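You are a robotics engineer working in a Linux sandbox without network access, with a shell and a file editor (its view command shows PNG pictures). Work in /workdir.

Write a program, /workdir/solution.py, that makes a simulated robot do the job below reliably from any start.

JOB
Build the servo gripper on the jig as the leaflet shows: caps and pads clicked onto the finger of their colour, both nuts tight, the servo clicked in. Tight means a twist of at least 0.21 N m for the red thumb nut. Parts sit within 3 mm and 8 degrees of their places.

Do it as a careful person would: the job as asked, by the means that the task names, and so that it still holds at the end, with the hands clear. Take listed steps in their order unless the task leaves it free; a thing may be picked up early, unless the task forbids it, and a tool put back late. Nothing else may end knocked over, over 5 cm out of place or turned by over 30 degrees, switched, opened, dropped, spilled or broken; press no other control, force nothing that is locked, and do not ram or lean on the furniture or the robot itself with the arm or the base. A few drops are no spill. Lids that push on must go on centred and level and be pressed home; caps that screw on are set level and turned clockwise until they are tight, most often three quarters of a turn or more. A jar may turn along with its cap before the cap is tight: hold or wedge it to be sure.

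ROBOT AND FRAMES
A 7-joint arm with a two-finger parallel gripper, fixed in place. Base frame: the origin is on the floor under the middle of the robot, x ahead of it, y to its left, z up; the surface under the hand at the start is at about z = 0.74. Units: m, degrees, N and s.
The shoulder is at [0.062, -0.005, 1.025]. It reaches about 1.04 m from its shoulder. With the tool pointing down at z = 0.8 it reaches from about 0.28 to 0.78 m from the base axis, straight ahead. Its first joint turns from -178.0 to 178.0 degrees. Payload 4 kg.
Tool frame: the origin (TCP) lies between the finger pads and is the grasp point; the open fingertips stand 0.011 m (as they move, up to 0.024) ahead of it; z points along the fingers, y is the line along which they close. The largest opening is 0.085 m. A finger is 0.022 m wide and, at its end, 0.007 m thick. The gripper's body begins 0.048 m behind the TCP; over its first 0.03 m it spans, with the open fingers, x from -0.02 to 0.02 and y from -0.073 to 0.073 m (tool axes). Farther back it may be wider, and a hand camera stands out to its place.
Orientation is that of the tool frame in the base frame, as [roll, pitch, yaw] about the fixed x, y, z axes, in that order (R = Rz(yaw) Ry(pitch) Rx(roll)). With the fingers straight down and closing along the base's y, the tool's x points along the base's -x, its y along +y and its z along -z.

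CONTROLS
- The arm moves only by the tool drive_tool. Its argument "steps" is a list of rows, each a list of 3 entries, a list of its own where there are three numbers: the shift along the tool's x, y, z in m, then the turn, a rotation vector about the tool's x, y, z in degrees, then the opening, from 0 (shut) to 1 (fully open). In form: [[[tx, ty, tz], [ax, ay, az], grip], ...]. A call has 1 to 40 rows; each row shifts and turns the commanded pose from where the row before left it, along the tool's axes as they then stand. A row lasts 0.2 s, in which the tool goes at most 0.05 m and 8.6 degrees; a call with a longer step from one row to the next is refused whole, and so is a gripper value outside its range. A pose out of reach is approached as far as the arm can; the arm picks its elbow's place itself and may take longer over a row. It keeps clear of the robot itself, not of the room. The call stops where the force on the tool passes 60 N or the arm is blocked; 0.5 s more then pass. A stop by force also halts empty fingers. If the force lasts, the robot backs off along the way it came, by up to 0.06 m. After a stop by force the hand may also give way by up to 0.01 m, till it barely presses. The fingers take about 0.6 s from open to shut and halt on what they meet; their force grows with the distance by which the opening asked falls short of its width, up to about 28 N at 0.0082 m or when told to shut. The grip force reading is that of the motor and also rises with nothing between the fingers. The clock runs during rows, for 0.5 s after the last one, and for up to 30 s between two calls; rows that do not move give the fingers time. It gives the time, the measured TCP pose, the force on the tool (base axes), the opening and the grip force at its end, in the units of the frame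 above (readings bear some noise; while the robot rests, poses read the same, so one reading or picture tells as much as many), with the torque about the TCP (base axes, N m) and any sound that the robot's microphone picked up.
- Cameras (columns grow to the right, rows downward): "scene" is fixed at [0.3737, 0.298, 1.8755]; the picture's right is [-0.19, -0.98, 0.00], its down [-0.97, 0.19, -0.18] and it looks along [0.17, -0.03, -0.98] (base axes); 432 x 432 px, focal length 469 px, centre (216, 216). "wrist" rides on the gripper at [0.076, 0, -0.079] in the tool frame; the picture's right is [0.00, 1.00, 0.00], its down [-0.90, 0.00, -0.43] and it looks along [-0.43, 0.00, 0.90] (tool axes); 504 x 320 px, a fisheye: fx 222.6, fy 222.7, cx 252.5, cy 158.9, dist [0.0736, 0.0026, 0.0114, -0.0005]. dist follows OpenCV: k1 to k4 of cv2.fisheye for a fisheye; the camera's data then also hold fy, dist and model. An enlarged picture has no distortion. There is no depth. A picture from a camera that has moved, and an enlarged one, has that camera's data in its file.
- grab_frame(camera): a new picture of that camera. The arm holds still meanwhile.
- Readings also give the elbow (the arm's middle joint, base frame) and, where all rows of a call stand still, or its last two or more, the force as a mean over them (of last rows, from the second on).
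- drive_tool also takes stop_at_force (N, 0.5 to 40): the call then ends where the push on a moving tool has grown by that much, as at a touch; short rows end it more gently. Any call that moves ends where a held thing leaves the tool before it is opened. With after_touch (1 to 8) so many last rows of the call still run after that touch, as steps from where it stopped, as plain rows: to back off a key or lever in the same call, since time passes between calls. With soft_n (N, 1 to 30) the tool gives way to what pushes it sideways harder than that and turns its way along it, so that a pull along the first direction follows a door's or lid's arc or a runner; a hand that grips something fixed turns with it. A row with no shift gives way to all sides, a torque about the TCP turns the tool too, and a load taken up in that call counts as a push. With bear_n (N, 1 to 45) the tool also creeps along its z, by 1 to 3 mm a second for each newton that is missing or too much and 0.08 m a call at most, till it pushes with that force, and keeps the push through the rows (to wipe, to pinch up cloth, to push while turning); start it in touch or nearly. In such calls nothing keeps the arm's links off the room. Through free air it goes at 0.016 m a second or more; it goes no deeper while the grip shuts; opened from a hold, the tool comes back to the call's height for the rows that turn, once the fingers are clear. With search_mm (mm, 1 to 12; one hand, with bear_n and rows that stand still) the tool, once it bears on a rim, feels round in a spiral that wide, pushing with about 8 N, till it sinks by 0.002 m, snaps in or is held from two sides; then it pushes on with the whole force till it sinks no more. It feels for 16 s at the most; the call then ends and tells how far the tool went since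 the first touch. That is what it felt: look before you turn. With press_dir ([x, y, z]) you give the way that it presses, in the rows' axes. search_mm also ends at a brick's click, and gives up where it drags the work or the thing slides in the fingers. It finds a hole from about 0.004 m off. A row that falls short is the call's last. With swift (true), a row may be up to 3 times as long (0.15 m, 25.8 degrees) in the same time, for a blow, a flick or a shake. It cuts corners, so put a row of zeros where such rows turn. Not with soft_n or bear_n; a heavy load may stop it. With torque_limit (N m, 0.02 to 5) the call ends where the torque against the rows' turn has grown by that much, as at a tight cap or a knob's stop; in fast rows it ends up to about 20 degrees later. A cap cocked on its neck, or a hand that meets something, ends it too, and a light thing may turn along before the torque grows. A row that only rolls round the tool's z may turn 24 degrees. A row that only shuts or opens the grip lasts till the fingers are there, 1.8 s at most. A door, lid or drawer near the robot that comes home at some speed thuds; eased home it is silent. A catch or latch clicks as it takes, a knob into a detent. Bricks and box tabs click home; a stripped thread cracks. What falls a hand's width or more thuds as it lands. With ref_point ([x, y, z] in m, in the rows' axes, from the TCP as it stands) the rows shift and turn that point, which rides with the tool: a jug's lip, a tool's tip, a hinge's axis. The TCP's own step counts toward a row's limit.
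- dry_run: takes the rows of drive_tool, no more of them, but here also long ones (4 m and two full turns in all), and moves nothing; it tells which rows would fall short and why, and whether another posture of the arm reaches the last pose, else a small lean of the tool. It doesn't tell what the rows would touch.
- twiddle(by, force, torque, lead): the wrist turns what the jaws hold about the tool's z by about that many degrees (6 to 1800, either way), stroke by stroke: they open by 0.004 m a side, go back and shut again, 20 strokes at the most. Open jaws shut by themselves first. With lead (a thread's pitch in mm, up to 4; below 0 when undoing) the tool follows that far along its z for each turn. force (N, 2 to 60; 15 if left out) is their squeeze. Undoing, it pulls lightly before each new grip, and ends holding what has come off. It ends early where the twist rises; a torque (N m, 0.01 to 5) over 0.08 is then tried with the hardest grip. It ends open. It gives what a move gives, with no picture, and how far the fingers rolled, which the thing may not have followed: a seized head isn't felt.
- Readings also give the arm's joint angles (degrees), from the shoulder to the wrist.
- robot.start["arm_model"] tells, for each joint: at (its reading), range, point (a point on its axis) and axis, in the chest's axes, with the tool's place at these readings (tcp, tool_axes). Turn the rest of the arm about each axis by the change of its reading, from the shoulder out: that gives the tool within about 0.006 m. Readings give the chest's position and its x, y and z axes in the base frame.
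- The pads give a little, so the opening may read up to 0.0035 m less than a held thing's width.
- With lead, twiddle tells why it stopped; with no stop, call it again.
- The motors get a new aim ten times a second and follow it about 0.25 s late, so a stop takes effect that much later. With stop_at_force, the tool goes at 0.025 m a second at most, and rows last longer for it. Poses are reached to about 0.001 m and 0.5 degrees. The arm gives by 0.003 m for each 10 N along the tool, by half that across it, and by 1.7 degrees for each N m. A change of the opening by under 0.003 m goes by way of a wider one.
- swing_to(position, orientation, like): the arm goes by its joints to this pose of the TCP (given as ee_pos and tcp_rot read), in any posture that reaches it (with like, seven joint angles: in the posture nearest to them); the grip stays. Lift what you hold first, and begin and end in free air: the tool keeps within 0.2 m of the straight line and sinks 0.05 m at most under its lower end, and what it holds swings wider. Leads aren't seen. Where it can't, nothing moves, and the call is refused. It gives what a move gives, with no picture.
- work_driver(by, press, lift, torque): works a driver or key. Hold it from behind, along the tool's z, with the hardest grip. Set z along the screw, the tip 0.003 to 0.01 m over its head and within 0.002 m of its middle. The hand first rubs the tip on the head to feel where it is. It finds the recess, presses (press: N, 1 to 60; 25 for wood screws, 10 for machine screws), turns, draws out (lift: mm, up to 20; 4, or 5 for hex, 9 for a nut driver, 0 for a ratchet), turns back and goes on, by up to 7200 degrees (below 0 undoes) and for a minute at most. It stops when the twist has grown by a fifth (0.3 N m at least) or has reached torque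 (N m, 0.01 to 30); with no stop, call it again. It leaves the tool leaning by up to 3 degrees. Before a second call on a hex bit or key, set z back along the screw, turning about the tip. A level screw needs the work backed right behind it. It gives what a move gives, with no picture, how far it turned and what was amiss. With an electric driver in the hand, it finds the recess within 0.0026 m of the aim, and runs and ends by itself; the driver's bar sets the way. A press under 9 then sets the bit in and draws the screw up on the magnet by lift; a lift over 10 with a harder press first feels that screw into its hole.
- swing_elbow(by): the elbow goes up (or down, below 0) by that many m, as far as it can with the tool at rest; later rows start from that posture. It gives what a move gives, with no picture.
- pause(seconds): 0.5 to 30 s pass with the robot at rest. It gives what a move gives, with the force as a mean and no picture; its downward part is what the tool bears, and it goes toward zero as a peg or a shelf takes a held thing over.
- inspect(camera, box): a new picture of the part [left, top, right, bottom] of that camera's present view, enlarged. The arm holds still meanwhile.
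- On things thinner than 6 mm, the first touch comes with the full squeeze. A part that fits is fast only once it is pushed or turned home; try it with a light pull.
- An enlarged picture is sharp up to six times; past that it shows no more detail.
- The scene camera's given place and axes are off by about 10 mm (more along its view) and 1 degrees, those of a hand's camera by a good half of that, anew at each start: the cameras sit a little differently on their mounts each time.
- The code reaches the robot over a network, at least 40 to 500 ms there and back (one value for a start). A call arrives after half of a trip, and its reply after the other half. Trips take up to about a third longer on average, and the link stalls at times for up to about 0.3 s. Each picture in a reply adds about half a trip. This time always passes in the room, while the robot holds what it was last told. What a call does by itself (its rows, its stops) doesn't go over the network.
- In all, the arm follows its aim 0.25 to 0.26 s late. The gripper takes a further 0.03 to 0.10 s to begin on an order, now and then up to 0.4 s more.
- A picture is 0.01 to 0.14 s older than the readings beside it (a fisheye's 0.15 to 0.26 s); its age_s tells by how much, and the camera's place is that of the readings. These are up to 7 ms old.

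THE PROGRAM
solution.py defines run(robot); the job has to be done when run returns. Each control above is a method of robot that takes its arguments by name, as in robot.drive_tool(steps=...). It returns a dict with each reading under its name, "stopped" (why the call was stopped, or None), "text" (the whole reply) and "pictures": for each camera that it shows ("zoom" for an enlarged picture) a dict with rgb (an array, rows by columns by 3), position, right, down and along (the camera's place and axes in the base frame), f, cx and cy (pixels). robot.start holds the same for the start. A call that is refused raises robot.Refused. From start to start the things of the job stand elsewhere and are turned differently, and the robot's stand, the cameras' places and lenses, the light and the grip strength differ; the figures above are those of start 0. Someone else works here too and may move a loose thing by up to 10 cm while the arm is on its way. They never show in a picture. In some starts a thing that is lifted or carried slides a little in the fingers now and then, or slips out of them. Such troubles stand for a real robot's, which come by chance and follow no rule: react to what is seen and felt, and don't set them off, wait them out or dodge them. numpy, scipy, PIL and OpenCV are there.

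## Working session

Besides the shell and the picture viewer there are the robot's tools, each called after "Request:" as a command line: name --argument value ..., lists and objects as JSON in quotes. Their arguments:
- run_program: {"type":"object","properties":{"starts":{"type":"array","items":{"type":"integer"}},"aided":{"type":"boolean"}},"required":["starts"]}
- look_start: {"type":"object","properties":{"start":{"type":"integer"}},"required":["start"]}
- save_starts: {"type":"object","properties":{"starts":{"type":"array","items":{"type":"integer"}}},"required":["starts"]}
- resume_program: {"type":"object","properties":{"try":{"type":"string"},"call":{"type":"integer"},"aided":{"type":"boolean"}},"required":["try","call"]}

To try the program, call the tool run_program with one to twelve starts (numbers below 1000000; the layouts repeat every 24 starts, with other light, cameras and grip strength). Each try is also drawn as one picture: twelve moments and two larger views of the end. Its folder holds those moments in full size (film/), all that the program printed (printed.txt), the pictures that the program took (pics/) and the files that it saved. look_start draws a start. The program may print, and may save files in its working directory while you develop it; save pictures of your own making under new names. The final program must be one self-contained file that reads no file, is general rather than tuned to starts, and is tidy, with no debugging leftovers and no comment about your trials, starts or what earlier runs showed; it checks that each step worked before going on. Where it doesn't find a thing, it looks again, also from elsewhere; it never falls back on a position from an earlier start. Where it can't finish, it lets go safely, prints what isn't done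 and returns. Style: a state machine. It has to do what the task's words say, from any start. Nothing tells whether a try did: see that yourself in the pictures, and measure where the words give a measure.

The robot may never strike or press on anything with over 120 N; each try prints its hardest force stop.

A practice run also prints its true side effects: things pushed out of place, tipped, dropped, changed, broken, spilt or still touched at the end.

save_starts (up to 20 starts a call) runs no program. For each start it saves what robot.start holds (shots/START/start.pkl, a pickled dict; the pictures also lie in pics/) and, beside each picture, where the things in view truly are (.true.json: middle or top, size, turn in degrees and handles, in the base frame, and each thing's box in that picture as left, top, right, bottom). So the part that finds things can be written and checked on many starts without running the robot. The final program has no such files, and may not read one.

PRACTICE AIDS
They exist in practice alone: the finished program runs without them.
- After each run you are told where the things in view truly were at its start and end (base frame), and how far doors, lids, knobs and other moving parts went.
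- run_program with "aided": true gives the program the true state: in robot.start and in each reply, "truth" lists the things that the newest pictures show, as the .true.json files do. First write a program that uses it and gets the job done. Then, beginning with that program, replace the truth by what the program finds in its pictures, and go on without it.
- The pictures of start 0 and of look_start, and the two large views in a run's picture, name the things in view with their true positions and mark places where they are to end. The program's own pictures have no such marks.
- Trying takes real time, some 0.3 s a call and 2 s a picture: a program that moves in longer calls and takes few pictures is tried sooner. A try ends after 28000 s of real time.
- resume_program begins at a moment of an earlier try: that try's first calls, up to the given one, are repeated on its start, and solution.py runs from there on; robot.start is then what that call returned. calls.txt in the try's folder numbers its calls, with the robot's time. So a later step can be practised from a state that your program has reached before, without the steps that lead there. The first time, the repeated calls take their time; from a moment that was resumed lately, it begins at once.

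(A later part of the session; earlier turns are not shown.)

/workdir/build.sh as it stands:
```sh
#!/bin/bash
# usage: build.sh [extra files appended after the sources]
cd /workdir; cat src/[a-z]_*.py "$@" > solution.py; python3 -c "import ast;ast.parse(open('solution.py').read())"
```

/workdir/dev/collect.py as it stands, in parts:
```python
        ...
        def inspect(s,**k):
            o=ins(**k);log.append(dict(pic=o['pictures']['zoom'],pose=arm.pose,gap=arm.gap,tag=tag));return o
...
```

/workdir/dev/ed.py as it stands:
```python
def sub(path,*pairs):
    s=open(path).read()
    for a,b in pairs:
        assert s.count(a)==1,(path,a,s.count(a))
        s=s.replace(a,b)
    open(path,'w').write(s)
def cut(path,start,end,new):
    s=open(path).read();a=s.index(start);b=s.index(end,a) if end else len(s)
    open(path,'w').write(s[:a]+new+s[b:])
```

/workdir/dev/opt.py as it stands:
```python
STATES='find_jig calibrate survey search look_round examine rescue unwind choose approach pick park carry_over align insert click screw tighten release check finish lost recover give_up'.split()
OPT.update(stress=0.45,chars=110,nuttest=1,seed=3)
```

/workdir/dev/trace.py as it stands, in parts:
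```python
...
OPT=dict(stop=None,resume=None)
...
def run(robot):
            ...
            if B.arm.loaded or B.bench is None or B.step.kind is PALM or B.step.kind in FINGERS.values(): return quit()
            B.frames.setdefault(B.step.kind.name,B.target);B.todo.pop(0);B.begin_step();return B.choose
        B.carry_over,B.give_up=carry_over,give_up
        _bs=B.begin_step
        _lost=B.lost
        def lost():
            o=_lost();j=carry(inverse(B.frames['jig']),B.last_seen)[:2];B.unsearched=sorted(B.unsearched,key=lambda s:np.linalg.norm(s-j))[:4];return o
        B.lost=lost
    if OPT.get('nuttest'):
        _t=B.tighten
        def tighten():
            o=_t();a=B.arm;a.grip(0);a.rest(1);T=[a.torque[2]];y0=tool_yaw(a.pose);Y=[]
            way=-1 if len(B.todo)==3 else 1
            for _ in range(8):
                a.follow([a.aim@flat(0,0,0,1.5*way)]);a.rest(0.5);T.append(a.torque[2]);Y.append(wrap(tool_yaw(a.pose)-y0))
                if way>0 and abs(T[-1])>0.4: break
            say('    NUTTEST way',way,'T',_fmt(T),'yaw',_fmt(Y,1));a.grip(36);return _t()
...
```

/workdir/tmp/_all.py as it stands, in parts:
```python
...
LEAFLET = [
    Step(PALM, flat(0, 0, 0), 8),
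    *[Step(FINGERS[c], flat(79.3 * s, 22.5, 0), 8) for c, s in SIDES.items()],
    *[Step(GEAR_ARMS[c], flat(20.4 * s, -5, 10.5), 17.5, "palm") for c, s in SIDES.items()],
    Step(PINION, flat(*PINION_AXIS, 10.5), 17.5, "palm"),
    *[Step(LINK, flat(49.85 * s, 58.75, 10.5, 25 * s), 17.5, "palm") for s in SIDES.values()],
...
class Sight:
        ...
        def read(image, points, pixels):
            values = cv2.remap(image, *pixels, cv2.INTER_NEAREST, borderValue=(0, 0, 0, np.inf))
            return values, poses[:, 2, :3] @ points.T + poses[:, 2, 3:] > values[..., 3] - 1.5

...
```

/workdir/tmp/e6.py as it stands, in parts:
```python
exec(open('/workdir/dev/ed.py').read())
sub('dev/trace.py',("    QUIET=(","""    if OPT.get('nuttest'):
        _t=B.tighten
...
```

```bash
cd /workdir && sed -n '/#820 /,/#840 /p;/#897 /,/#917 /p' runs/015_start24/detail.txt | cut -c1-100; grep -n "#53[5-9] " runs/013_start0/detail.txt | cut -c1-200; tail -3 runs/013_start0/calls.txt; grep twiddle runs/013_start*/calls.txt
```

```text
   #820 1670s twiddle F[-0.3 -0.8 -0.3] Tz -0.04 g40.8 rel[0.2 0.8 0.2 -0.0 -0.2 13.0] aim[0.0 0.0 0
   #821 1670s d1 F[-0.7 -0.3 0.3] Tz 0.00 g27.3 rel[0.2 0.7 0.2 -0.0 -0.2 13.0] aim[0.0 -0.1 0.0 0.0
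   #822 1672s pause F[1.3 0.4 1.2] Tz 0.01 g27.3 rel[0.2 0.8 0.2 -0.0 -0.2 13.0] aim[0.0 0.0 0.0 0.0
   #823 1673s d1 F[1.1 2.0 -0.3] Tz -0.16 g27.3 rel[0.4 0.3 0.3 -0.0 -0.2 11.6] aim[0.1 -0.6 0.1 0.0
   #824 1674s pause F[1.5 0.3 0.4] Tz -0.08 g26.9 rel[-0.2 0.6 0.3 -0.0 -0.1 11.5] aim[-0.4 -0.1 0.1
   #825 1675s d1 F[-0.3 2.0 0.1] Tz -0.19 g27.1 rel[-0.2 0.3 0.3 -0.0 -0.1 10.4] aim[-0.5 -0.5 0.1 0
   #826 1676s pause F[-1.1 0.9 1.1] Tz -0.12 g27.1 rel[-0.2 0.4 0.3 -0.0 -0.1 10.2] aim[-0.5 -0.4 0.
   #827 1677s d1 F[0.1 2.4 -0.5] Tz -0.19 g27.1 rel[0.1 0.1 0.2 -0.0 -0.1 9.0] aim[-0.1 -0.7 0.0 0.0
   #828 1678s pause F[1.0 1.3 0.9] Tz -0.09 g27.1 rel[-0.1 0.5 0.2 -0.0 -0.1 8.9] aim[-0.3 -0.3 -0.0
   #829 1679s d1 F[0.5 1.2 -0.1] Tz -0.31 g27.1 rel[0.1 0.1 0.2 -0.0 -0.1 7.6] aim[-0.1 -0.7 0.0 0.0
   #830 1680s pause F[-0.9 0.8 1.6] Tz -0.09 g27.1 rel[0.1 0.1 0.2 -0.0 -0.1 7.3] aim[-0.1 -0.7 0.0 
   #831 1681s d1 F[1.4 2.3 0.2] Tz -0.26 g27.1 rel[-0.0 0.1 0.2 0.1 -0.0 6.2] aim[-0.2 -0.7 -0.0 0.1
   #832 1682s pause F[2.1 1.3 -0.1] Tz -0.26 g27.1 rel[-0.2 0.5 0.3 0.1 -0.0 6.0] aim[-0.4 -0.3 0.1 
   #833 1683s d1 F[0.0 1.5 -0.8] Tz -0.24 g27.1 rel[-0.1 0.2 0.3 0.1 -0.0 4.5] aim[-0.3 -0.6 0.1 0.1
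   #834 1685s pause F[0.1 1.1 0.0] Tz -0.15 g27.1 rel[-0.2 0.3 0.3 0.1 0.1 4.3] aim[-0.4 -0.5 0.1 0.
   #835 1686s d1 F[0.2 1.1 0.0] Tz -0.25 g27.1 rel[-0.1 0.2 0.3 0.1 0.1 3.1] aim[-0.3 -0.6 0.1 0.1 0
   #836 1687s pause F[-1.1 -0.4 0.6] Tz -0.11 g27.1 rel[-0.1 0.1 0.3 0.1 0.0 2.8] aim[-0.3 -0.7 0.1 
   #837 1688s d1 F[0.0 2.4 1.4] Tz -0.24 g27.1 rel[-0.2 0.6 0.2 0.1 0.0 1.6] aim[-0.3 -0.2 -0.0 0.1 
   #838 1689s pause F[0.2 1.3 0.0] Tz -0.07 g27.1 rel[-0.1 0.7 0.3 0.0 -0.4 1.2] aim[-0.3 -0.1 0.1 0
    NUTTEST way -1 T 0.01 -0.08 -0.12 -0.09 -0.09 -0.26 -0.15 -0.11 -0.07 yaw 1.5 2.8 4.1 5.7 7.0 8.
   #839 1690s d1 F[0.5 0.5 -0.8] Tz 0.02 g35.8 rel[-0.3 1.0 0.3 0.0 -0.4 1.2] aim[-0.5 0.2 0.1 0.0 -
   #840 1701s twiddle F[1.0 0.2 0.4] Tz 0.00 g40.8 rel[-0.4 1.4 0.1 0.1 -0.4 14.5] aim[0.0 0.0 0.0 0
   #897 1842s twiddle F[-0.6 0.7 0.6] Tz 0.03 g41.3 rel[0.4 0.1 -0.4 0.1 -0.6 -78.0] aim[0.0 0.0 0.0
   #898 1843s d1 F[-1.2 -0.1 0.7] Tz -0.02 g27.4 rel[0.3 0.1 -0.4 0.1 -0.6 -78.0] aim[-0.0 -0.1 0.0 
   #899 1844s pause F[-0.4 -0.6 0.3] Tz 0.03 g27.4 rel[0.3 0.1 -0.4 0.1 -0.6 -78.0] aim[-0.0 -0.1 0.
   #900 1845s d1 F[-0.5 0.9 -1.0] Tz 0.25 g27.4 rel[0.1 -0.6 -0.2 0.1 -0.5 -77.0] aim[0.6 -0.5 0.2 0
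   #901 1846s pause F[-0.2 0.5 1.4] Tz 0.24 g27.4 rel[-0.0 -0.7 -0.2 0.1 -0.5 -76.7] aim[0.7 -0.6 0.
   #902 1847s d1 F[-0.4 0.1 -0.1] Tz 0.27 g28.0 rel[-0.0 -0.5 -0.2 0.2 -0.6 -75.7] aim[0.5 -0.5 0.2 
   #903 1848s pause F[-1.0 -1.0 2.4] Tz 0.25 g28.0 rel[-0.0 -0.5 -0.2 0.2 -0.6 -75.4] aim[0.5 -0.5 0
   #904 1850s d1 F[-0.4 -0.3 0.2] Tz 0.37 g28.0 rel[-0.0 -0.6 -0.2 0.2 -0.6 -74.2] aim[0.6 -0.6 0.2 
   #905 1851s pause F[-0.6 0.6 0.1] Tz 0.22 g28.0 rel[-0.0 -0.6 -0.2 0.2 -0.6 -73.9] aim[0.6 -0.6 0.
   #906 1852s d1 F[0.1 0.7 0.0] Tz 0.32 g28.0 rel[-0.1 -0.7 -0.2 0.2 -0.6 -72.7] aim[0.6 -0.7 0.2 0.
   #907 1853s pause F[1.0 -0.7 -0.1] Tz 0.09 g28.0 rel[-0.1 -0.7 -0.2 0.2 -0.6 -72.4] aim[0.6 -0.7 0
   #908 1854s d1 F[0.1 1.3 0.1] Tz 0.28 g28.0 rel[-0.3 -0.5 -0.2 0.2 -0.4 -71.1] aim[0.3 -0.9 0.2 0.
   #909 1855s pause F[2.1 1.5 -0.1] Tz 0.13 g28.0 rel[-0.3 -0.3 -0.2 0.3 -0.5 -70.8] aim[0.1 -0.8 0.
   #910 1856s d1 F[0.7 0.3 0.5] Tz 0.30 g28.0 rel[-0.3 -0.3 -0.2 0.3 -0.5 -69.8] aim[0.1 -0.8 0.2 0.
   #911 1857s pause F[1.4 0.6 0.4] Tz 0.06 g28.0 rel[-0.3 -0.3 -0.2 0.3 -0.5 -69.5] aim[0.1 -0.8 0.2
   #912 1858s d1 F[1.3 -0.3 0.2] Tz 0.29 g28.0 rel[-0.3 -0.3 -0.2 0.3 -0.5 -67.9] aim[0.1 -0.8 0.2 0
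   #913 1859s pause F[1.8 0.2 0.7] Tz 0.05 g28.0 rel[-0.3 -0.3 -0.2 0.3 -0.5 -67.6] aim[0.1 -0.8 0.2
   #914 1860s d1 F[-1.6 0.5 0.2] Tz 0.23 g28.1 rel[-0.3 -0.1 -0.2 0.3 -0.5 -66.5] aim[-0.1 -0.7 0.2 
   #915 1861s pause F[-0.6 0.8 1.0] Tz 0.10 g28.1 rel[0.2 -0.1 -0.1 0.3 -0.5 -66.3] aim[0.1 -0.3 0.3
    NUTTEST way 1 T 0.03 0.24 0.25 0.22 0.09 0.13 0.06 0.05 0.10 yaw -1.3 -2.6 -4.1 -5.6 -7.2 -8.5 -
   #916 1862s d1 F[-0.2 -0.2 -0.1] Tz 0.03 g36.2 rel[0.3 0.2 -0.3 -0.2 -0.3 -66.2] aim[-0.1 -0.1 0.1
   #917 1875s twiddle F[0.3 1.0 0.0] Tz 0.00 g41.4 rel[-0.0 -0.2 -0.3 -0.0 -0.6 -41.7] aim[0.0 0.0 0
717:   #535 980s d14 F[-0.3 0.7 -0.3] Tz -0.12 g26.8 rel[0.4 0.2 0.0 -0.1 -0.2 79.2] aim[0.0 0.0 0.0 0.0 0.0 0.0] q7 -53 stopped in row 12: the torque grew by the amount asked; the commanded pose is n
718:   #536 981s d1 F[-0.5 0.6 0.5] Tz 0.00 g35.6 rel[-0.2 1.6 0.0 -0.1 -0.2 78.8] aim[1.2 0.8 -0.0 -0.0 -0.0 -0.4] q7 -53 
719:   #537 983s d5 F[0.9 0.5 -0.8] Tz -0.03 g35.6 rel[-0.1 2.0 0.0 -0.1 -0.0 -34.1] aim[-1.3 1.2 -0.0 -0.2 0.1 -0.4] q7 20 
721:   #538 996s twiddle F[0.6 0.2 0.2] Tz 0.00 g41.1 rel[-1.4 1.1 0.4 0.0 -0.2 -13.6] aim[0.0 0.0 0.0 0.0 0.0 0.0] q7 1 fingers rolled: 11.0 / strokes: 2 / stopped: the twist at the wrist rose to the
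723:   #539 996s d1 F[-0.1 -0.1 -0.4] Tz -0.02 g41.1 rel[-1.4 1.1 0.4 0.0 -0.2 -13.6] aim[0.0 0.0 0.0 0.0 0.0 0.0] q7 1 
617 1176.9 s drive_tool
618 1177.1 s inspect
619 1180.8 s drive_tool
runs/013_start0/calls.txt:537 995.5 s twiddle
runs/013_start0/calls.txt:590 1133.4 s twiddle
runs/013_start1/calls.txt:507 1018.5 s twiddle
runs/013_start3/calls.txt:567 977.3 s twiddle
runs/013_start3/calls.txt:627 1132.0 s twiddle
runs/013_start4/calls.txt:539 954.0 s twiddle
runs/013_start4/calls.txt:591 1094.1 s twiddle
runs/013_start5/calls.txt:490 853.3 s twiddle
runs/013_start5/calls.txt:545 981.8 s twiddle
runs/013_start6/calls.txt:514 882.3 s twiddle
runs/013_start6/calls.txt:568 1013.5 s twiddle
```

```bash
cd /workdir && cat > dev/nutx.py <<'EOF'


def run(robot):
    def yaws():
        r=robot.inspect(camera='wrist',box=[210,150,295,260])
        return [(t['yaw'],round(t['centre'][2]*1e3,2)) for t in r['truth'] if 'nut' in t['name']][:2] if isinstance(r['truth'],list) else [(t['yaw'],t['centre']) for t in r['truth']['things'] if 'nut' in t['name']]
    def tw(**k):
        r=robot.twiddle(**k);t=' / '.join(l for l in r['text'].split('\n') if l.startswith(('fingers','strokes','stopped','heard')))
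        print(k,t,'q7',r['joint angles'][6],'nut',yaws())
    def roll(n,a):
        robot.drive_tool(steps=[[[0,0,0],[0,0,0],0]]);out=[]
        for _ in range(n):
            r=robot.drive_tool(steps=[[[0,0,0],[0,0,a],0]]);out.append((round(r['torque'][2],2),round(r['finger_gap']*1e3,1),yaws()[0][0]))
        print('roll',a,out);robot.drive_tool(steps=[[[0,0,0],[0,0,0],0.45]]);print('  open',yaws())
    r=robot.inspect(camera='wrist',box=[210,150,295,260]);print(str(r['truth'])[:600])
    print('start',yaws())
    tw(by=300,force=15,torque=0.3,lead=1.0)
    tw(by=300,force=15,torque=0.3,lead=1.0)
    roll(6,3)
    tw(by=300,force=15,torque=0.4,lead=1.0)
    tw(by=300,force=15,torque=0.4,lead=1.0)
    roll(4,3)
    roll(12,-4)
    tw(by=300,force=40,torque=0.3,lead=1.0)
    tw(by=300,force=40,torque=0.5,lead=1.0)
    tw(by=300,force=40,torque=0.7,lead=1.0)
    tw(by=300,force=60,torque=1.0,lead=1.0)
    roll(12,-4)
EOF
./build.sh dev/nutx.py
```

```text
(no output)
```

Request:
resume_program --try "013_start0" --call 536 --aided true

```text
start 0: the program crashed; ended at 960 s after 9 calls; force stops 0; side effects: none; picture: runs/016_start0/film.png
truly, at the start (base frame, m): black palm plate middle [0.524, 0.331, 0.759], turned -77.0 degrees; orange finger middle [0.503, -0.003, 0.754], turned -93.0 degrees; orange gear arm middle [0.719, 0.017, 0.745], turned 7.0 degrees; white link middle [0.65, -0.093, 0.745], turned -99.0 degrees; green finger middle [0.612, 0.562, 0.754], turned -94.0 degrees; green gear arm middle [0.73, 0.421, 0.745], turned -143.0 degrees; white link middle [0.79, 0.548, 0.745], turned 115.0 degrees; brass pinion middle [0.535, -0.206, 0.749], turned -95.0 degrees; blue cover plate middle [0.565, 0.437, 0.747],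 turned -85.0 degrees; metal spacer middle [0.732, -0.114, 0.746], turned -107.0 degrees; metal spacer middle [0.61, -0.032, 0.746], turned -174.0 degrees; orange retaining cap middle [0.628, 0.017, 0.747], turned 168.0 degrees; orange retaining cap middle [0.451, -0.105, 0.747], turned 32.0 degrees; orange fingertip pad middle [0.464, 0.25, 0.75], turned -45.0 degrees; green retaining cap middle [0.427, -0.149, 0.747], turned 113.0 degrees; green retaining cap middle [0.829, -0.116, 0.747], turned 62.0 degrees
truly, at the end (base frame, m): black palm plate middle [0.585, 0.17, 0.767], turned -90.0 degrees; orange finger middle [0.669, 0.107, 0.762], turned -91.0 degrees; orange gear arm middle [0.705, 0.036, 0.745], turned -34.0 degrees; white link middle [0.657, -0.094, 0.745], turned -99.0 degrees; green finger middle [0.669, 0.232, 0.762], turned -90.0 degrees; green gear arm middle [0.73, 0.421, 0.745], turned -143.0 degrees; white link middle [0.634, 0.357, 0.745], turned 25.0 degrees; blue cover plate middle [0.565, 0.437, 0.747], turned -85.0 degrees; metal spacer middle [0.732, -0.114, 0.746], turned -107.0 degrees; metal spacer middle [0.61, -0.032, 0.746], turned -174.0 degrees; orange retaining cap middle [0.627, 0.018, 0.747], turned 168.0 degrees; orange fingertip pad middle [0.464, 0.25, 0.75], turned -45.0 degrees; green retaining cap middle [0.829, -0.116, 0.747], turned 62.0 degrees; green fingertip pad middle [0.722, -0.201, 0.75], turned -100.0 degrees; gripper servo middle [0.661, 0.013, 0.759], turned 58.0 degrees
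[{'name': 'black palm plate', 'centre': [0.585, 0.17, 0.767], 'size': [0.056, 0.186, 0.038], 'yaw': -90.0, 'tilt': 0, 'foot_top_z': [0.748, 0.786]}, {'name': 'orange finger', 'centre': [0.669, 0.107, 0.762], 'size': [0.054, 0.144, 0.028], 'yaw': -91.0, 'tilt': 0, 'foot_top_z': [0.748, 0.776]}, {'name': 'orange gear arm', 'centre': [0.705, 0.036, 0.745], 'size': [0.09, 0.058, 0.01], 'yaw': -34.0, 'tilt': 0, 'foot_top_z': [0.74, 0.75]}, {'name': 'white link', 'centre': [0.657, -0.094, 0.745], 'size': [0.083, 0.018, 0.01], 'yaw': -99.0, 'tilt': 0, 'foot_top_z': [0.74, 0.75]}, {'name': 'green fing
start []
{'by': 300, 'force': 15, 'torque': 0.3, 'lead': 1.0} fingers rolled: 0.0 / strokes: 0 / stopped: the jaws are shut, and hold nothing q7 -47.0 nut []
{'by': 300, 'force': 15, 'torque': 0.3, 'lead': 1.0} fingers rolled: 0.0 / strokes: 0 / stopped: the jaws are shut, and hold nothing q7 -47.0 nut []
Traceback (most recent call last):
  File "solution.py", line 2237, in run
    roll(6,3)
    ~~~~^^^^^
  File "solution.py", line 2231, in roll
    r=robot.drive_tool(steps=[[[0,0,0],[0,0,a],0]]);out.append((round(r['torque'][2],2),round(r['finger_gap']*1e3,1),yaws()[0][0]))
                                                                                                                     ~~~~~~^^^
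IndexError: list index out of range
```

```bash
cd /workdir && cat > tmp/e7.py <<'EOF'
exec(open('/workdir/dev/ed.py').read())
cut('dev/trace.py',"    if OPT.get('nuttest'):","    QUIET=(","""    if OPT.get('only'): B.todo=[LEAFLET[i] for i in OPT['only']]
    if OPT.get('hook'): exec(open(OPT['hook']).read(),dict(G,B=B,robot=robot,say=say))
""")
EOF
python3 tmp/e7.py; cat > dev/nutx.py <<'EOF'
def yaws():
    r=robot.inspect(camera='wrist',box=[210,150,295,260]);p=B.arm.pose[:2,3]/1e3
    return [t['yaw'] for t in r['truth'] if 'nut' in t['name'] and np.linalg.norm(p-t['centre'][:2])<0.02]
def tw(**k):
    r=robot.twiddle(**k);t=' / '.join(l for l in r['text'].split('\n') if l.startswith(('fingers','strokes','stopped','heard')))
    print(list(k.values()),t.replace('the twist at the wrist','..'),'q7',r['joint angles'][6],'nut',yaws())
def roll(n,a):
    r=robot.drive_tool(steps=[[[0,0,0],[0,0,0],0]]);out=[];print('  grip',r['grasp_force'])
    for _ in range(n):
        r=robot.drive_tool(steps=[[[0,0,0],[0,0,a],0]]);out.append(f"{r['torque'][2]:.2f}/{r['finger_gap']*1e3:.1f}/{yaws()}")
    print('roll',a,' '.join(out));robot.drive_tool(steps=[[[0,0,0],[0,0,0],0.45]]);print('  open',yaws())
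def tighten():
    print('start',yaws())
    tw(by=300,force=15,torque=0.3,lead=1.0)
    tw(by=300,force=15,torque=0.3,lead=1.0)
    roll(6,3)
    tw(by=300,force=15,torque=0.4,lead=1.0)
    tw(by=300,force=15,torque=0.4,lead=1.0)
    roll(4,3)
    roll(12,-4)
    tw(by=300,force=40,torque=0.3,lead=1.0)
    tw(by=300,force=40,torque=0.5,lead=1.0)
    tw(by=300,force=40,torque=0.7,lead=1.0)
    tw(by=300,force=60,torque=1.0,lead=1.0)
    roll(12,-4)
B.tighten=tighten
EOF
sed -i '$d' dev/opt.py; echo "OPT.update(chars=110,only=[0,14,15,16,17],hook='/workdir/dev/nutx.py')" >> dev/opt.py; ./build.sh dev/trace.py
```

```text
(no output)
```

Request:
run_program --starts '[24,28]' --aided true

```text
start 24: the program ran to its end; ended at 629 s after 275 calls; force stops 0; side effects: none; picture: runs/017_start24/film.png
truly, at the start (base frame, m): black palm plate middle [0.524, 0.331, 0.759], turned -77.0 degrees; orange finger middle [0.503, -0.003, 0.754], turned -93.0 degrees; orange gear arm middle [0.719, 0.017, 0.745], turned 7.0 degrees; white link middle [0.65, -0.093, 0.745], turned -99.0 degrees; green finger middle [0.612, 0.562, 0.754], turned -94.0 degrees; green gear arm middle [0.73, 0.421, 0.745], turned -143.0 degrees; white link middle [0.79, 0.548, 0.745], turned 115.0 degrees; brass pinion middle [0.535, -0.206, 0.749], turned -95.0 degrees; blue cover plate middle [0.565, 0.437, 0.747], turned -85.0 degrees; metal spacer middle [0.732, -0.114, 0.746], turned -107.0 degrees; metal spacer middle [0.61, -0.032, 0.746], turned -174.0 degrees; orange retaining cap middle [0.628, 0.017, 0.747], turned 168.0 degrees; orange retaining cap middle [0.451, -0.105, 0.747], turned 32.0 degrees; orange fingertip pad middle [0.464, 0.25, 0.75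], turned -45.0 degrees; green retaining cap middle [0.427, -0.149, 0.747], turned 113.0 degrees; green retaining cap middle [0.829, -0.116, 0.747], turned 62.0 degrees
truly, at the end (base frame, m): black palm plate middle [0.585, 0.17, 0.767], turned -90.0 degrees; orange finger middle [0.503, -0.003, 0.754], turned -93.0 degrees; orange gear arm middle [0.719, 0.017, 0.745], turned 7.0 degrees; white link middle [0.65, -0.093, 0.745], turned -99.0 degrees; green finger middle [0.612, 0.562, 0.754], turned -94.0 degrees; green gear arm middle [0.73, 0.421, 0.745], turned -143.0 degrees; white link middle [0.79, 0.548, 0.745], turned 115.0 degrees; brass pinion middle [0.535, -0.206, 0.749], turned -95.0 degrees; blue cover plate middle [0.586, 0.17, 0.777], turned -90.0 degrees; orange retaining cap middle [0.628, 0.017, 0.747], turned 168.0 degrees; orange retaining cap middle [0.451, -0.105, 0.747], turned 32.0 degrees; orange fingertip pad middle [0.464, 0.25, 0.75], turned -45.0 degrees; green retaining cap middle [0.427, -0.149, 0.747], turned 113.0 degrees; green retaining cap middle [0.829, -0.116, 0.747], turned 62.0 degrees; green fingertip pad middle [0.722, -0.201, 0.75], turned -100.0 degrees; red thumb nut middle [0.5, -0.256, 0.748], turned 145.0 degrees
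    find_jig calibrate survey
    15 palm @37: insert
    16 spacer @59: insert
    17 spacer @79: insert insert
    18 cover @106: insert
start []
[300, 15, 0.3, 1.0] fingers rolled: 11.0 / strokes: 2 / stopped: .. rose to the torque asked for q7 -19.8 nut []
[300, 15, 0.3, 1.0] fingers rolled: 1.0 / strokes: 2 / stopped: .. rose to the torque asked for q7 -22.5 nut []
  grip 30.2
roll 3 0.27/27.7/[] 0.23/28.3/[] 0.17/28.3/[] 0.14/28.3/[] 0.15/28.3/[] 0.08/27.6/[]
  open []
[300, 15, 0.4, 1.0] fingers rolled: 11.0 / strokes: 2 / stopped: .. rose to the torque asked for q7 -52.6 nut []
[300, 15, 0.4, 1.0] fingers rolled: 300.0 / strokes: 6 q7 -39.8 nut []
  grip 30.6
roll 3 0.31/27.7/[] 0.22/27.6/[] 0.21/27.6/[] 0.22/27.6/[]
  open []
  grip 31.0
roll -4 -0.17/28.0/[] -0.13/28.0/[] -0.05/27.8/[] -0.11/27.3/[] -0.29/27.3/[] -0.38/27.3/[] -0.30/27.3/[] -0.32/27.3/[] -0.23/27.3/[] -0.18/27.3/[] -0.15/27.3/[] -0.09/27.3/[]
  open []
[300, 40, 0.3, 1.0] fingers rolled: 11.0 / strokes: 2 / stopped: .. rose to the torque asked for q7 -27.6 nut []
[300, 40, 0.5, 1.0] fingers rolled: 300.0 / strokes: 3 q7 -132.0 nut []
[300, 40, 0.7, 1.0] fingers rolled: 300.0 / strokes: 6 q7 -70.0 nut []
[300, 60, 1.0, 1.0] fingers rolled: 300.0 / strokes: 4 q7 -17.4 nut []
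  grip 30.8
roll -4 -0.05/27.9/[] -0.11/27.1/[] -0.16/27.1/[] -0.28/27.6/[] -0.30/27.6/[] -0.22/27.8/[] -0.13/27.8/[] -0.12/27.8/[] -0.11/27.5/[] -0.17/27.2/[] -0.34/27.2/[] -0.33/27.7/[]
  open []
    19 thumb nut @128: insert screw
END done 19 calls 178 pics 28 real 791

start 28: the program ran to its end; ended at 631 s after 285 calls; force stops 0; side effects: none; picture: runs/017_start28/film.png
truly, at the start (base frame, m): black palm plate middle [0.322, 0.455, 0.759], turned -45.0 degrees; orange finger middle [0.501, 0.19, 0.754], turned -44.0 degrees; orange gear arm middle [0.745, 0.251, 0.745], turned -141.0 degrees; white link middle [0.686, 0.077, 0.745], turned -163.0 degrees; green finger middle [0.148, 0.565, 0.754], turned -28.0 degrees; green gear arm middle [0.405, 0.589, 0.745], turned 152.0 degrees; white link middle [0.351, 0.745, 0.745], turned -95.0 degrees; brass pinion middle [0.63, 0.152, 0.749], turned 139.0 degrees; blue cover plate middle [0.249, 0.501, 0.747], turned -42.0 degrees; metal spacer middle [0.598, 0.247, 0.746], turned -53.0 degrees; metal spacer middle [0.697, 0.316, 0.746], turned 42.0 degrees; orange retaining cap middle [0.727, 0.012, 0.747], turned -36.0 degrees; orange fingertip pad middle [0.653, 0.348, 0.75], turned 146.0 degrees; green retaining cap middle [0.7, 0.158, 0.747], turned -144.0 degrees; green retaining cap middle [0.662, -0.049, 0.747], turned 68.0 degrees; green fingertip pad middle [0.784, 0.146, 0.75], turned 115.0 degrees
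truly, at the end (base frame, m): black palm plate middle [0.47, 0.357, 0.767], turned -45.0 degrees; orange finger middle [0.501, 0.19, 0.754], turned -44.0 degrees; orange gear arm middle [0.745, 0.251, 0.745], turned -141.0 degrees; white link middle [0.686, 0.077, 0.745], turned -163.0 degrees; green finger middle [0.148, 0.565, 0.754], turned -28.0 degrees; green gear arm middle [0.405, 0.589, 0.745], turned 152.0 degrees; white link middle [0.351, 0.745, 0.745], turned -95.0 degrees; brass pinion middle [0.63, 0.152, 0.749], turned 139.0 degrees; blue cover plate middle [0.471, 0.358, 0.777], turned -45.0 degrees; orange retaining cap middle [0.727, 0.012, 0.747], turned -36.0 degrees; orange fingertip pad middle [0.653, 0.348, 0.75], turned 146.0 degrees; green retaining cap middle [0.662, -0.049, 0.747], turned 68.0 degrees; green fingertip pad middle [0.784, 0.146, 0.75], turned 115.0 degrees; red thumb nut middle [0.665, 0.221, 0.748], turned -136.0 degrees; red thumb nut middle [0.526, 0.414, 0.786], turned 66.0 degrees; gripper servo middle [0.9, 0.217, 0.759], turned -146.0 degrees
    find_jig calibrate survey
    15 palm @37: insert
    16 spacer @60: insert insert
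    17 spacer @89: park insert
    18 cover @124: insert
start []
[300, 15, 0.3, 1.0] fingers rolled: 11.0 / strokes: 2 / stopped: .. rose to the torque asked for q7 -22.2 nut []
[300, 15, 0.3, 1.0] fingers rolled: 2.0 / strokes: 2 / stopped: .. rose to the torque asked for q7 -26.6 nut []
  grip 34.9
roll 3 0.44/27.4/[] 0.47/27.5/[] 0.38/27.5/[] 0.26/27.5/[] 0.29/27.8/[] 0.23/27.8/[]
  open []
[300, 15, 0.4, 1.0] fingers rolled: 300.0 / strokes: 8 q7 -148.3 nut []
[300, 15, 0.4, 1.0] fingers rolled: 11.0 / strokes: 2 / stopped: .. rose to the torque asked for q7 -1.5 nut []
  grip 35.4
roll 3 0.34/27.7/[] 0.20/27.7/[] 0.24/27.9/[] 0.20/27.9/[]
  open []
  grip 34.9
roll -4 -0.21/28.2/[] -0.15/27.7/[] -0.06/27.7/[] -0.13/27.3/[] -0.24/27.3/[] -0.33/27.7/[] -0.30/27.7/[] -0.20/27.9/[] -0.22/27.9/[] -0.12/27.9/[] -0.09/27.9/[] -0.27/27.3/[]
  open []
[300, 40, 0.3, 1.0] fingers rolled: 1.0 / strokes: 2 / stopped: .. rose to the torque asked for q7 25.8 nut []
[300, 40, 0.5, 1.0] fingers rolled: 300.0 / strokes: 3 q7 -77.4 nut []
[300, 40, 0.7, 1.0] fingers rolled: 300.0 / strokes: 5 q7 -23.8 nut []
[300, 60, 1.0, 1.0] fingers rolled: 300.0 / strokes: 3 q7 -128.5 nut []
  grip 34.9
roll -4 -0.39/27.4/[] -0.30/27.4/[] -0.22/28.1/[] -0.19/28.1/[] -0.13/27.6/[] -0.07/27.6/[] -0.12/27.1/[] -0.33/27.1/[] -0.39/27.6/[] -0.38/27.6/[] -0.23/28.2/[] -0.21/28.2/[]
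  open []
    19 thumb nut @144: insert screw
END done 19 calls 188 pics 30 real 810
```

```bash
cd /workdir; ls; wc -l src/*.py; cat build.sh; cat dev/opt.py; cat dev/trace.py
```

```text
build.sh
dev
mont.py
pics
runs
shots
solution.py
src
start0
tmp
   169 src/a_base.py
   262 src/b_parts.py
   185 src/c_arm.py
   147 src/d_cam.py
   112 src/e_jig.py
   283 src/f_see.py
   109 src/g_bench.py
   204 src/g_fallen.py
   313 src/h_plan.py
   434 src/i_build.py
  2218 total
#!/bin/bash
# usage: build.sh [extra files appended after the sources]
cd /workdir; cat src/[a-z]_*.py "$@" > solution.py; python3 -c "import ast;ast.parse(open('solution.py').read())"
STATES='find_jig calibrate survey search look_round examine rescue unwind choose approach pick park carry_over align insert click screw tighten release check finish lost recover give_up'.split()
OPT.update(chars=110,only=[0,14,15,16,17],hook='/workdir/dev/nutx.py')


# ======== development only: logging and resuming ========
import pickle,time,os,re,sys,traceback
OPT=dict(stop=None,resume=None)
exec(open('/workdir/dev/opt.py').read())
def _fmt(p,n=2): return ' '.join(f'{x:.{n}f}' for x in p)
def _six(a,b):
    d=inverse(a)@b;return _fmt(np.r_[d[:3,3],turn_of(d)],1)
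def run(robot):
    t0=time.time();log=[];ctx=dict(state='',n=0,pics=0);det=open('detail.txt','w',buffering=1);pend=[]
    def say(*a,quiet=False):
        flush()
        if not quiet: print(*a)
        print(*a,file=det)
    def flush():
        while pend:
            line,pose=pend.pop(0);print(line.replace('@AIM',_six(B.arm.aim,pose)),file=det)
    st=robot.start
    if OPT['resume']:
        d=os.path.dirname(OPT['resume'])
        st=dict(pickle.load(open(d+'/start.pkl','rb')))
        first_pose=dict(st);st.update({k:v for k,v in robot.pause(seconds=0.5).items() if k!='pictures'});ctx['n']=OPT.get('call',0)+1
    pickle.dump(first_pose if OPT['resume'] else st,open('start.pkl','wb'))
    class R:
        start=st;Refused=robot.Refused
        def __getattr__(s,n):
            f=getattr(robot,n)
            def call(**k):
                flush();ctx['n']+=1
                try: o=f(**k)
                except robot.Refused as e: say('   REFUSED',n,e);raise
                if n=='inspect':
                    ctx['pics']+=1
                    log.append(dict(pic=o['pictures']['zoom'],pose=B.arm.pose,gap=B.arm.gap,tag=ctx['state'],step=20-len(B.todo),grip=getattr(B,'grip',None),place=getattr(B,'place',None),n=ctx['n'],truth=o.get('truth')))
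                else:
                    ctx['clock']=o.get('clock')
                    extra=' / '.join(l for l in o['text'].split('\n') if not re.match(r'(clock|ee_pos|tcp_rot|ft_force|torque|finger_gap|grasp_force|joint angles|elbow|chest|mean force|joints allow|truth|stops so far|hardest)',l) and l.strip())
                    extra=re.sub(r"stopped in row (\d+): the force on the tool changed by as much as was asked; the commanded pose now lies on the row's line, as far along as the tool got",r'STOP\1',extra)[:OPT.get('chars',300)]
                    pose=frame(1000*np.array(o['ee_pos']),Rotation.from_euler('xyz',o['tcp_rot'],degrees=True).as_matrix())
                    ref=B.seat if hasattr(B,'seat') and ctx['state'] in ('insert','screw','tighten','press','click','release','feel_round') else B.grasp.pose if ctx['state']=='pick' else None
                    rel=f"rel[{_six(ref,pose)}]" if ref is not None else f"at[{_fmt(pose[:3,3],0)}]"
                    line=f"   #{ctx['n']} {o['clock']:.0f}s {n.replace('drive_tool','d%d'%len(k.get('steps',[])))} F[{_fmt(o['ft_force'],1)}] Tz {o['torque'][2]:.2f} g{o['finger_gap']*1e3:.1f} {rel} aim[@AIM] q7 {o['joint angles'][6]:.0f} {extra}"
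                    pend.append((line,pose))
                    if extra and not re.fullmatch(r'(STOP\d+)? ?/? ?(heard: snap)?( / STOP\d+)?',extra) and not re.search('torque grew by|rose to the torque|it sank and bears',extra): print(line.replace(' aim[@AIM]',''))
                return o
            return call
    B=Builder(R());G=globals()
    def spy(name,show):
        if name not in G: return
        f=G[name]
        def g(*a,**k):
            o=f(*a,**k);say('   ',name,f'pic{len(log)-1}',show(o,*a),quiet=True);return o
        G[name]=g
    spy('held_pose',lambda o,v,k,g,*r:f'share {o[1]:.2f} mid-shift(tool) {_fmt(carry(o[0],k.middle)-carry(g,k.middle))} turn {_fmt(turn_of(o[0]@inverse(g)))} gap {v.gap:.1f}')
    spy('settle',lambda o,v,t:f'share {o[1]:.2f} score {t.score:.2f} at {_fmt(carry(inverse(B.frames["jig"]),carry(o[0],t.kind.middle))[:2])} moved {apart(o[0],t.pose):.1f}')
    fits=[];looks=[]
    _fin=Fall.finds
    def fin(s,count):
        o=_fin(s,count);k=s.kind;J=lambda p:_fmt(carry(inverse(B.frames["jig"]),p),0)
        if count==1:
            t=o[0];fits.append(dict(kind=k.name,spot=B.examined[-1],pics=list(range(len(log)-len(s.sights),len(log))),pose=t.pose,score=t.score,snap=snap(),tried=list(B.tried)))
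            seen.append(f'<{t.score:.2f} {angle_between(t.pose[:3,2],UP):.0f}d z{t.pose[2,3]-740:.0f}>')
            say(f'    fit{len(fits)-1} pic{len(log)-1} {k.name} score {t.score:.2f} tilt {angle_between(t.pose[:3,2],UP):.0f} at {J(t.core)} spot {J(B.examined[-1])}',quiet=True)
        else:
            looks.append(dict(kind=k.name,pic=len(log)-1,snap=snap(),last=B.last_seen));say(f'    suspects pic{len(log)-1}',[J(t.core)+f' s{t.score:.2f}' for t in o],quiet=True)
        return o
    Fall.finds=fin
    _loc=G['locate']
    def loc(v,k,p,*a,**kw):
        o=_loc(v,k,p,*a,**kw)
        if ctx['state'] in ('check','finish'): say(f'    locate {k.name} pic{len(log)-1} share {o[1]:.2f} off {_six(p,o[0])}',quiet=True)
        return o
    G['locate']=loc
    def snap():
        return dict(frames=B.frames,error=B.camera.error,mount=B.camera.mount,done=20-len(B.todo),palette=B.palette.__dict__,
            bench={k:(v.copy() if k=='clutter' else v) for k,v in B.bench.__dict__.items() if k in ('places','board','edge','clutter','jig')},
            loose=[(t.kind.name,t.pose,t.score) for t in B.bench.loose],built=[(t.kind.name,t.pose,t.score) for t in B.bench.built],aim=B.arm.aim,opening=B.arm.opening,lens=B.camera.lens,model=B.model.__dict__)
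    if OPT['resume']:
        S=pickle.load(open(OPT['resume'],'rb'));K={k.name:k for k in KINDS}
        B.frames=S['frames'];B.camera.error=S['error'];B.camera.mount=S['mount'];B.camera.lens=S['lens'];B.todo=list(LEAFLET)[S['done']:]
        B.palette=Palette.__new__(Palette);B.palette.__dict__.update(S['palette']);B.model.__dict__.update(S['model'])
        b=B.bench=Bench.__new__(Bench);b.__dict__.update(S['bench']);b.palette=B.palette;b.plate=Thing(JIG,raised(b.jig,-JIG_HEIGHT))
        b.loose=[Thing(K[n],p,s) for n,p,s in S['loose']];b.built=[Thing(K[n],p,s) for n,p,s in S['built']]
        B.planner=Planner(B.model,b);B.arm.aim=S['aim'];B.arm.opening=S['opening']
    def dump():
        pickle.dump(dict(log=log,fits=fits,looks=looks,error=B.camera.error,mount=B.camera.mount,jig=B.frames.get('jig'),palette=B.palette.__dict__ if hasattr(B,'palette') else None),open('log.pkl','wb'))
    seen=[]
    def wrapstate(name):
        f=getattr(B,name)
        def g():
            flush();ctx['state']=name;done=20-len(B.todo)
            if name=='choose' and ctx.get('saved')!=done:
                ctx['saved']=done;pickle.dump(snap(),open(f'snap{done}.pkl','wb'))
                if seen: print('   ',' '.join(seen));seen.clear()
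                say(f"== {done} {B.todo[0].kind.name if B.todo else 'end'} call {ctx['n']} clock {ctx.get('clock')} real {time.time()-t0:.0f} q {B.arm.joints.round()}",quiet=True)
                seen.append(f"{done} {B.todo[0].kind.name if B.todo else 'end'} @{ctx['n']}:")
                if OPT['stop'] is not None and done>=OPT['stop']: return None
            if name=='pick': gr=B.grasp;say(f"  pick builds={gr.builds} cost {gr.cost:.1f} lean {tilt_of(gr.pose):.0f} twist {B.model.twist(gr.pose):.0f} open {gr.opening:.0f} hold {np.round(gr.hold.point)}",quiet=True)
            else: say('  '+name,quiet=True)
            if name not in QUIET: seen.append(name+(f'({B.trouble})' if name in ('recover','give_up') else ''))
            return f()
        setattr(B,name,g)
    if OPT.get('stress'):
        rng=np.random.default_rng(int(abs(st['ee_pos'][0]*1e5))+OPT.get('seed',0));normal=B.carry_over;quit=B.give_up
        G['MOST_ATTEMPTS']=10
        def carry_over():
            if ctx.get('dropped')==len(B.todo): return normal()
            ctx['dropped']=len(B.todo);kind=B.step.kind
            if rng.random()>OPT['stress']*(0.5 if kind.radius>30 else 1): return normal()
            cost,B.place,play=B.planner.seat(kind,B.grasp.hold,B.grip,B.target)
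            poses=B.planner.way(B.arm,raised(B.place@inverse(B.grip),B.step.lead+ABOVE_PINS),(kind,B.grip))
            n=int(rng.integers(0,len(poses)-1));pose=poses[n];tilt=rng.uniform(-28,50) if kind.radius<30 and rng.random()<OPT.get('tilt',0.6) else 0
            tip=flat(0,0,20);goal=raised(pose@tip@frame(rotation=turn(0,tilt,0))@inverse(tip),12 if tilt else 0)
            if B.planner.lift_needed(B.bench.terrain(2),goal,hand_points(30))>0 or B.planner.strain(goal,0)==np.inf: goal,tilt=pose,0
            B.travel(goal,(kind,B.grip));B.arm.loaded=False;B.arm.opening=min(85,B.arm.gap+20)
            d=poses[min(n+2,len(poses)-1)][:3,3]-pose[:3,3];B.arm.move(flat(d[0],d[1],max(d[2],0))@goal,30,0)
            say(f'    FORCED DROP at {_fmt(carry(inverse(B.frames["jig"]),carry(goal@B.grip,kind.middle)),0)} tilt {tilt:.0f}',quiet=True)
            raise Dropped('forced')
        def give_up():
            if B.arm.loaded or B.bench is None or B.step.kind is PALM or B.step.kind in FINGERS.values(): return quit()
            B.frames.setdefault(B.step.kind.name,B.target);B.todo.pop(0);B.begin_step();return B.choose
        B.carry_over,B.give_up=carry_over,give_up
        _bs=B.begin_step
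        _lost=B.lost
        def lost():
            o=_lost();j=carry(inverse(B.frames['jig']),B.last_seen)[:2];B.unsearched=sorted(B.unsearched,key=lambda s:np.linalg.norm(s-j))[:4];return o
        B.lost=lost
    if OPT.get('only'): B.todo=[LEAFLET[i] for i in OPT['only']]
    if OPT.get('hook'): exec(open(OPT['hook']).read(),dict(G,B=B,robot=robot,say=say))
    QUIET=('choose','carry_over','align','release','check','click','look_round','examine','approach','pick','tighten')
    for name in STATES:
        if hasattr(B,name): wrapstate(name)
    if OPT['resume']: B.find_jig=B.choose
    try: B.run()
    except Exception: traceback.print_exc(file=sys.stdout)
    finally:
        flush();dump();print('   ',' '.join(seen))
        say(f"END done {20-len(B.todo)} calls {ctx['n']} pics {ctx['pics']} real {time.time()-t0:.0f}")
```

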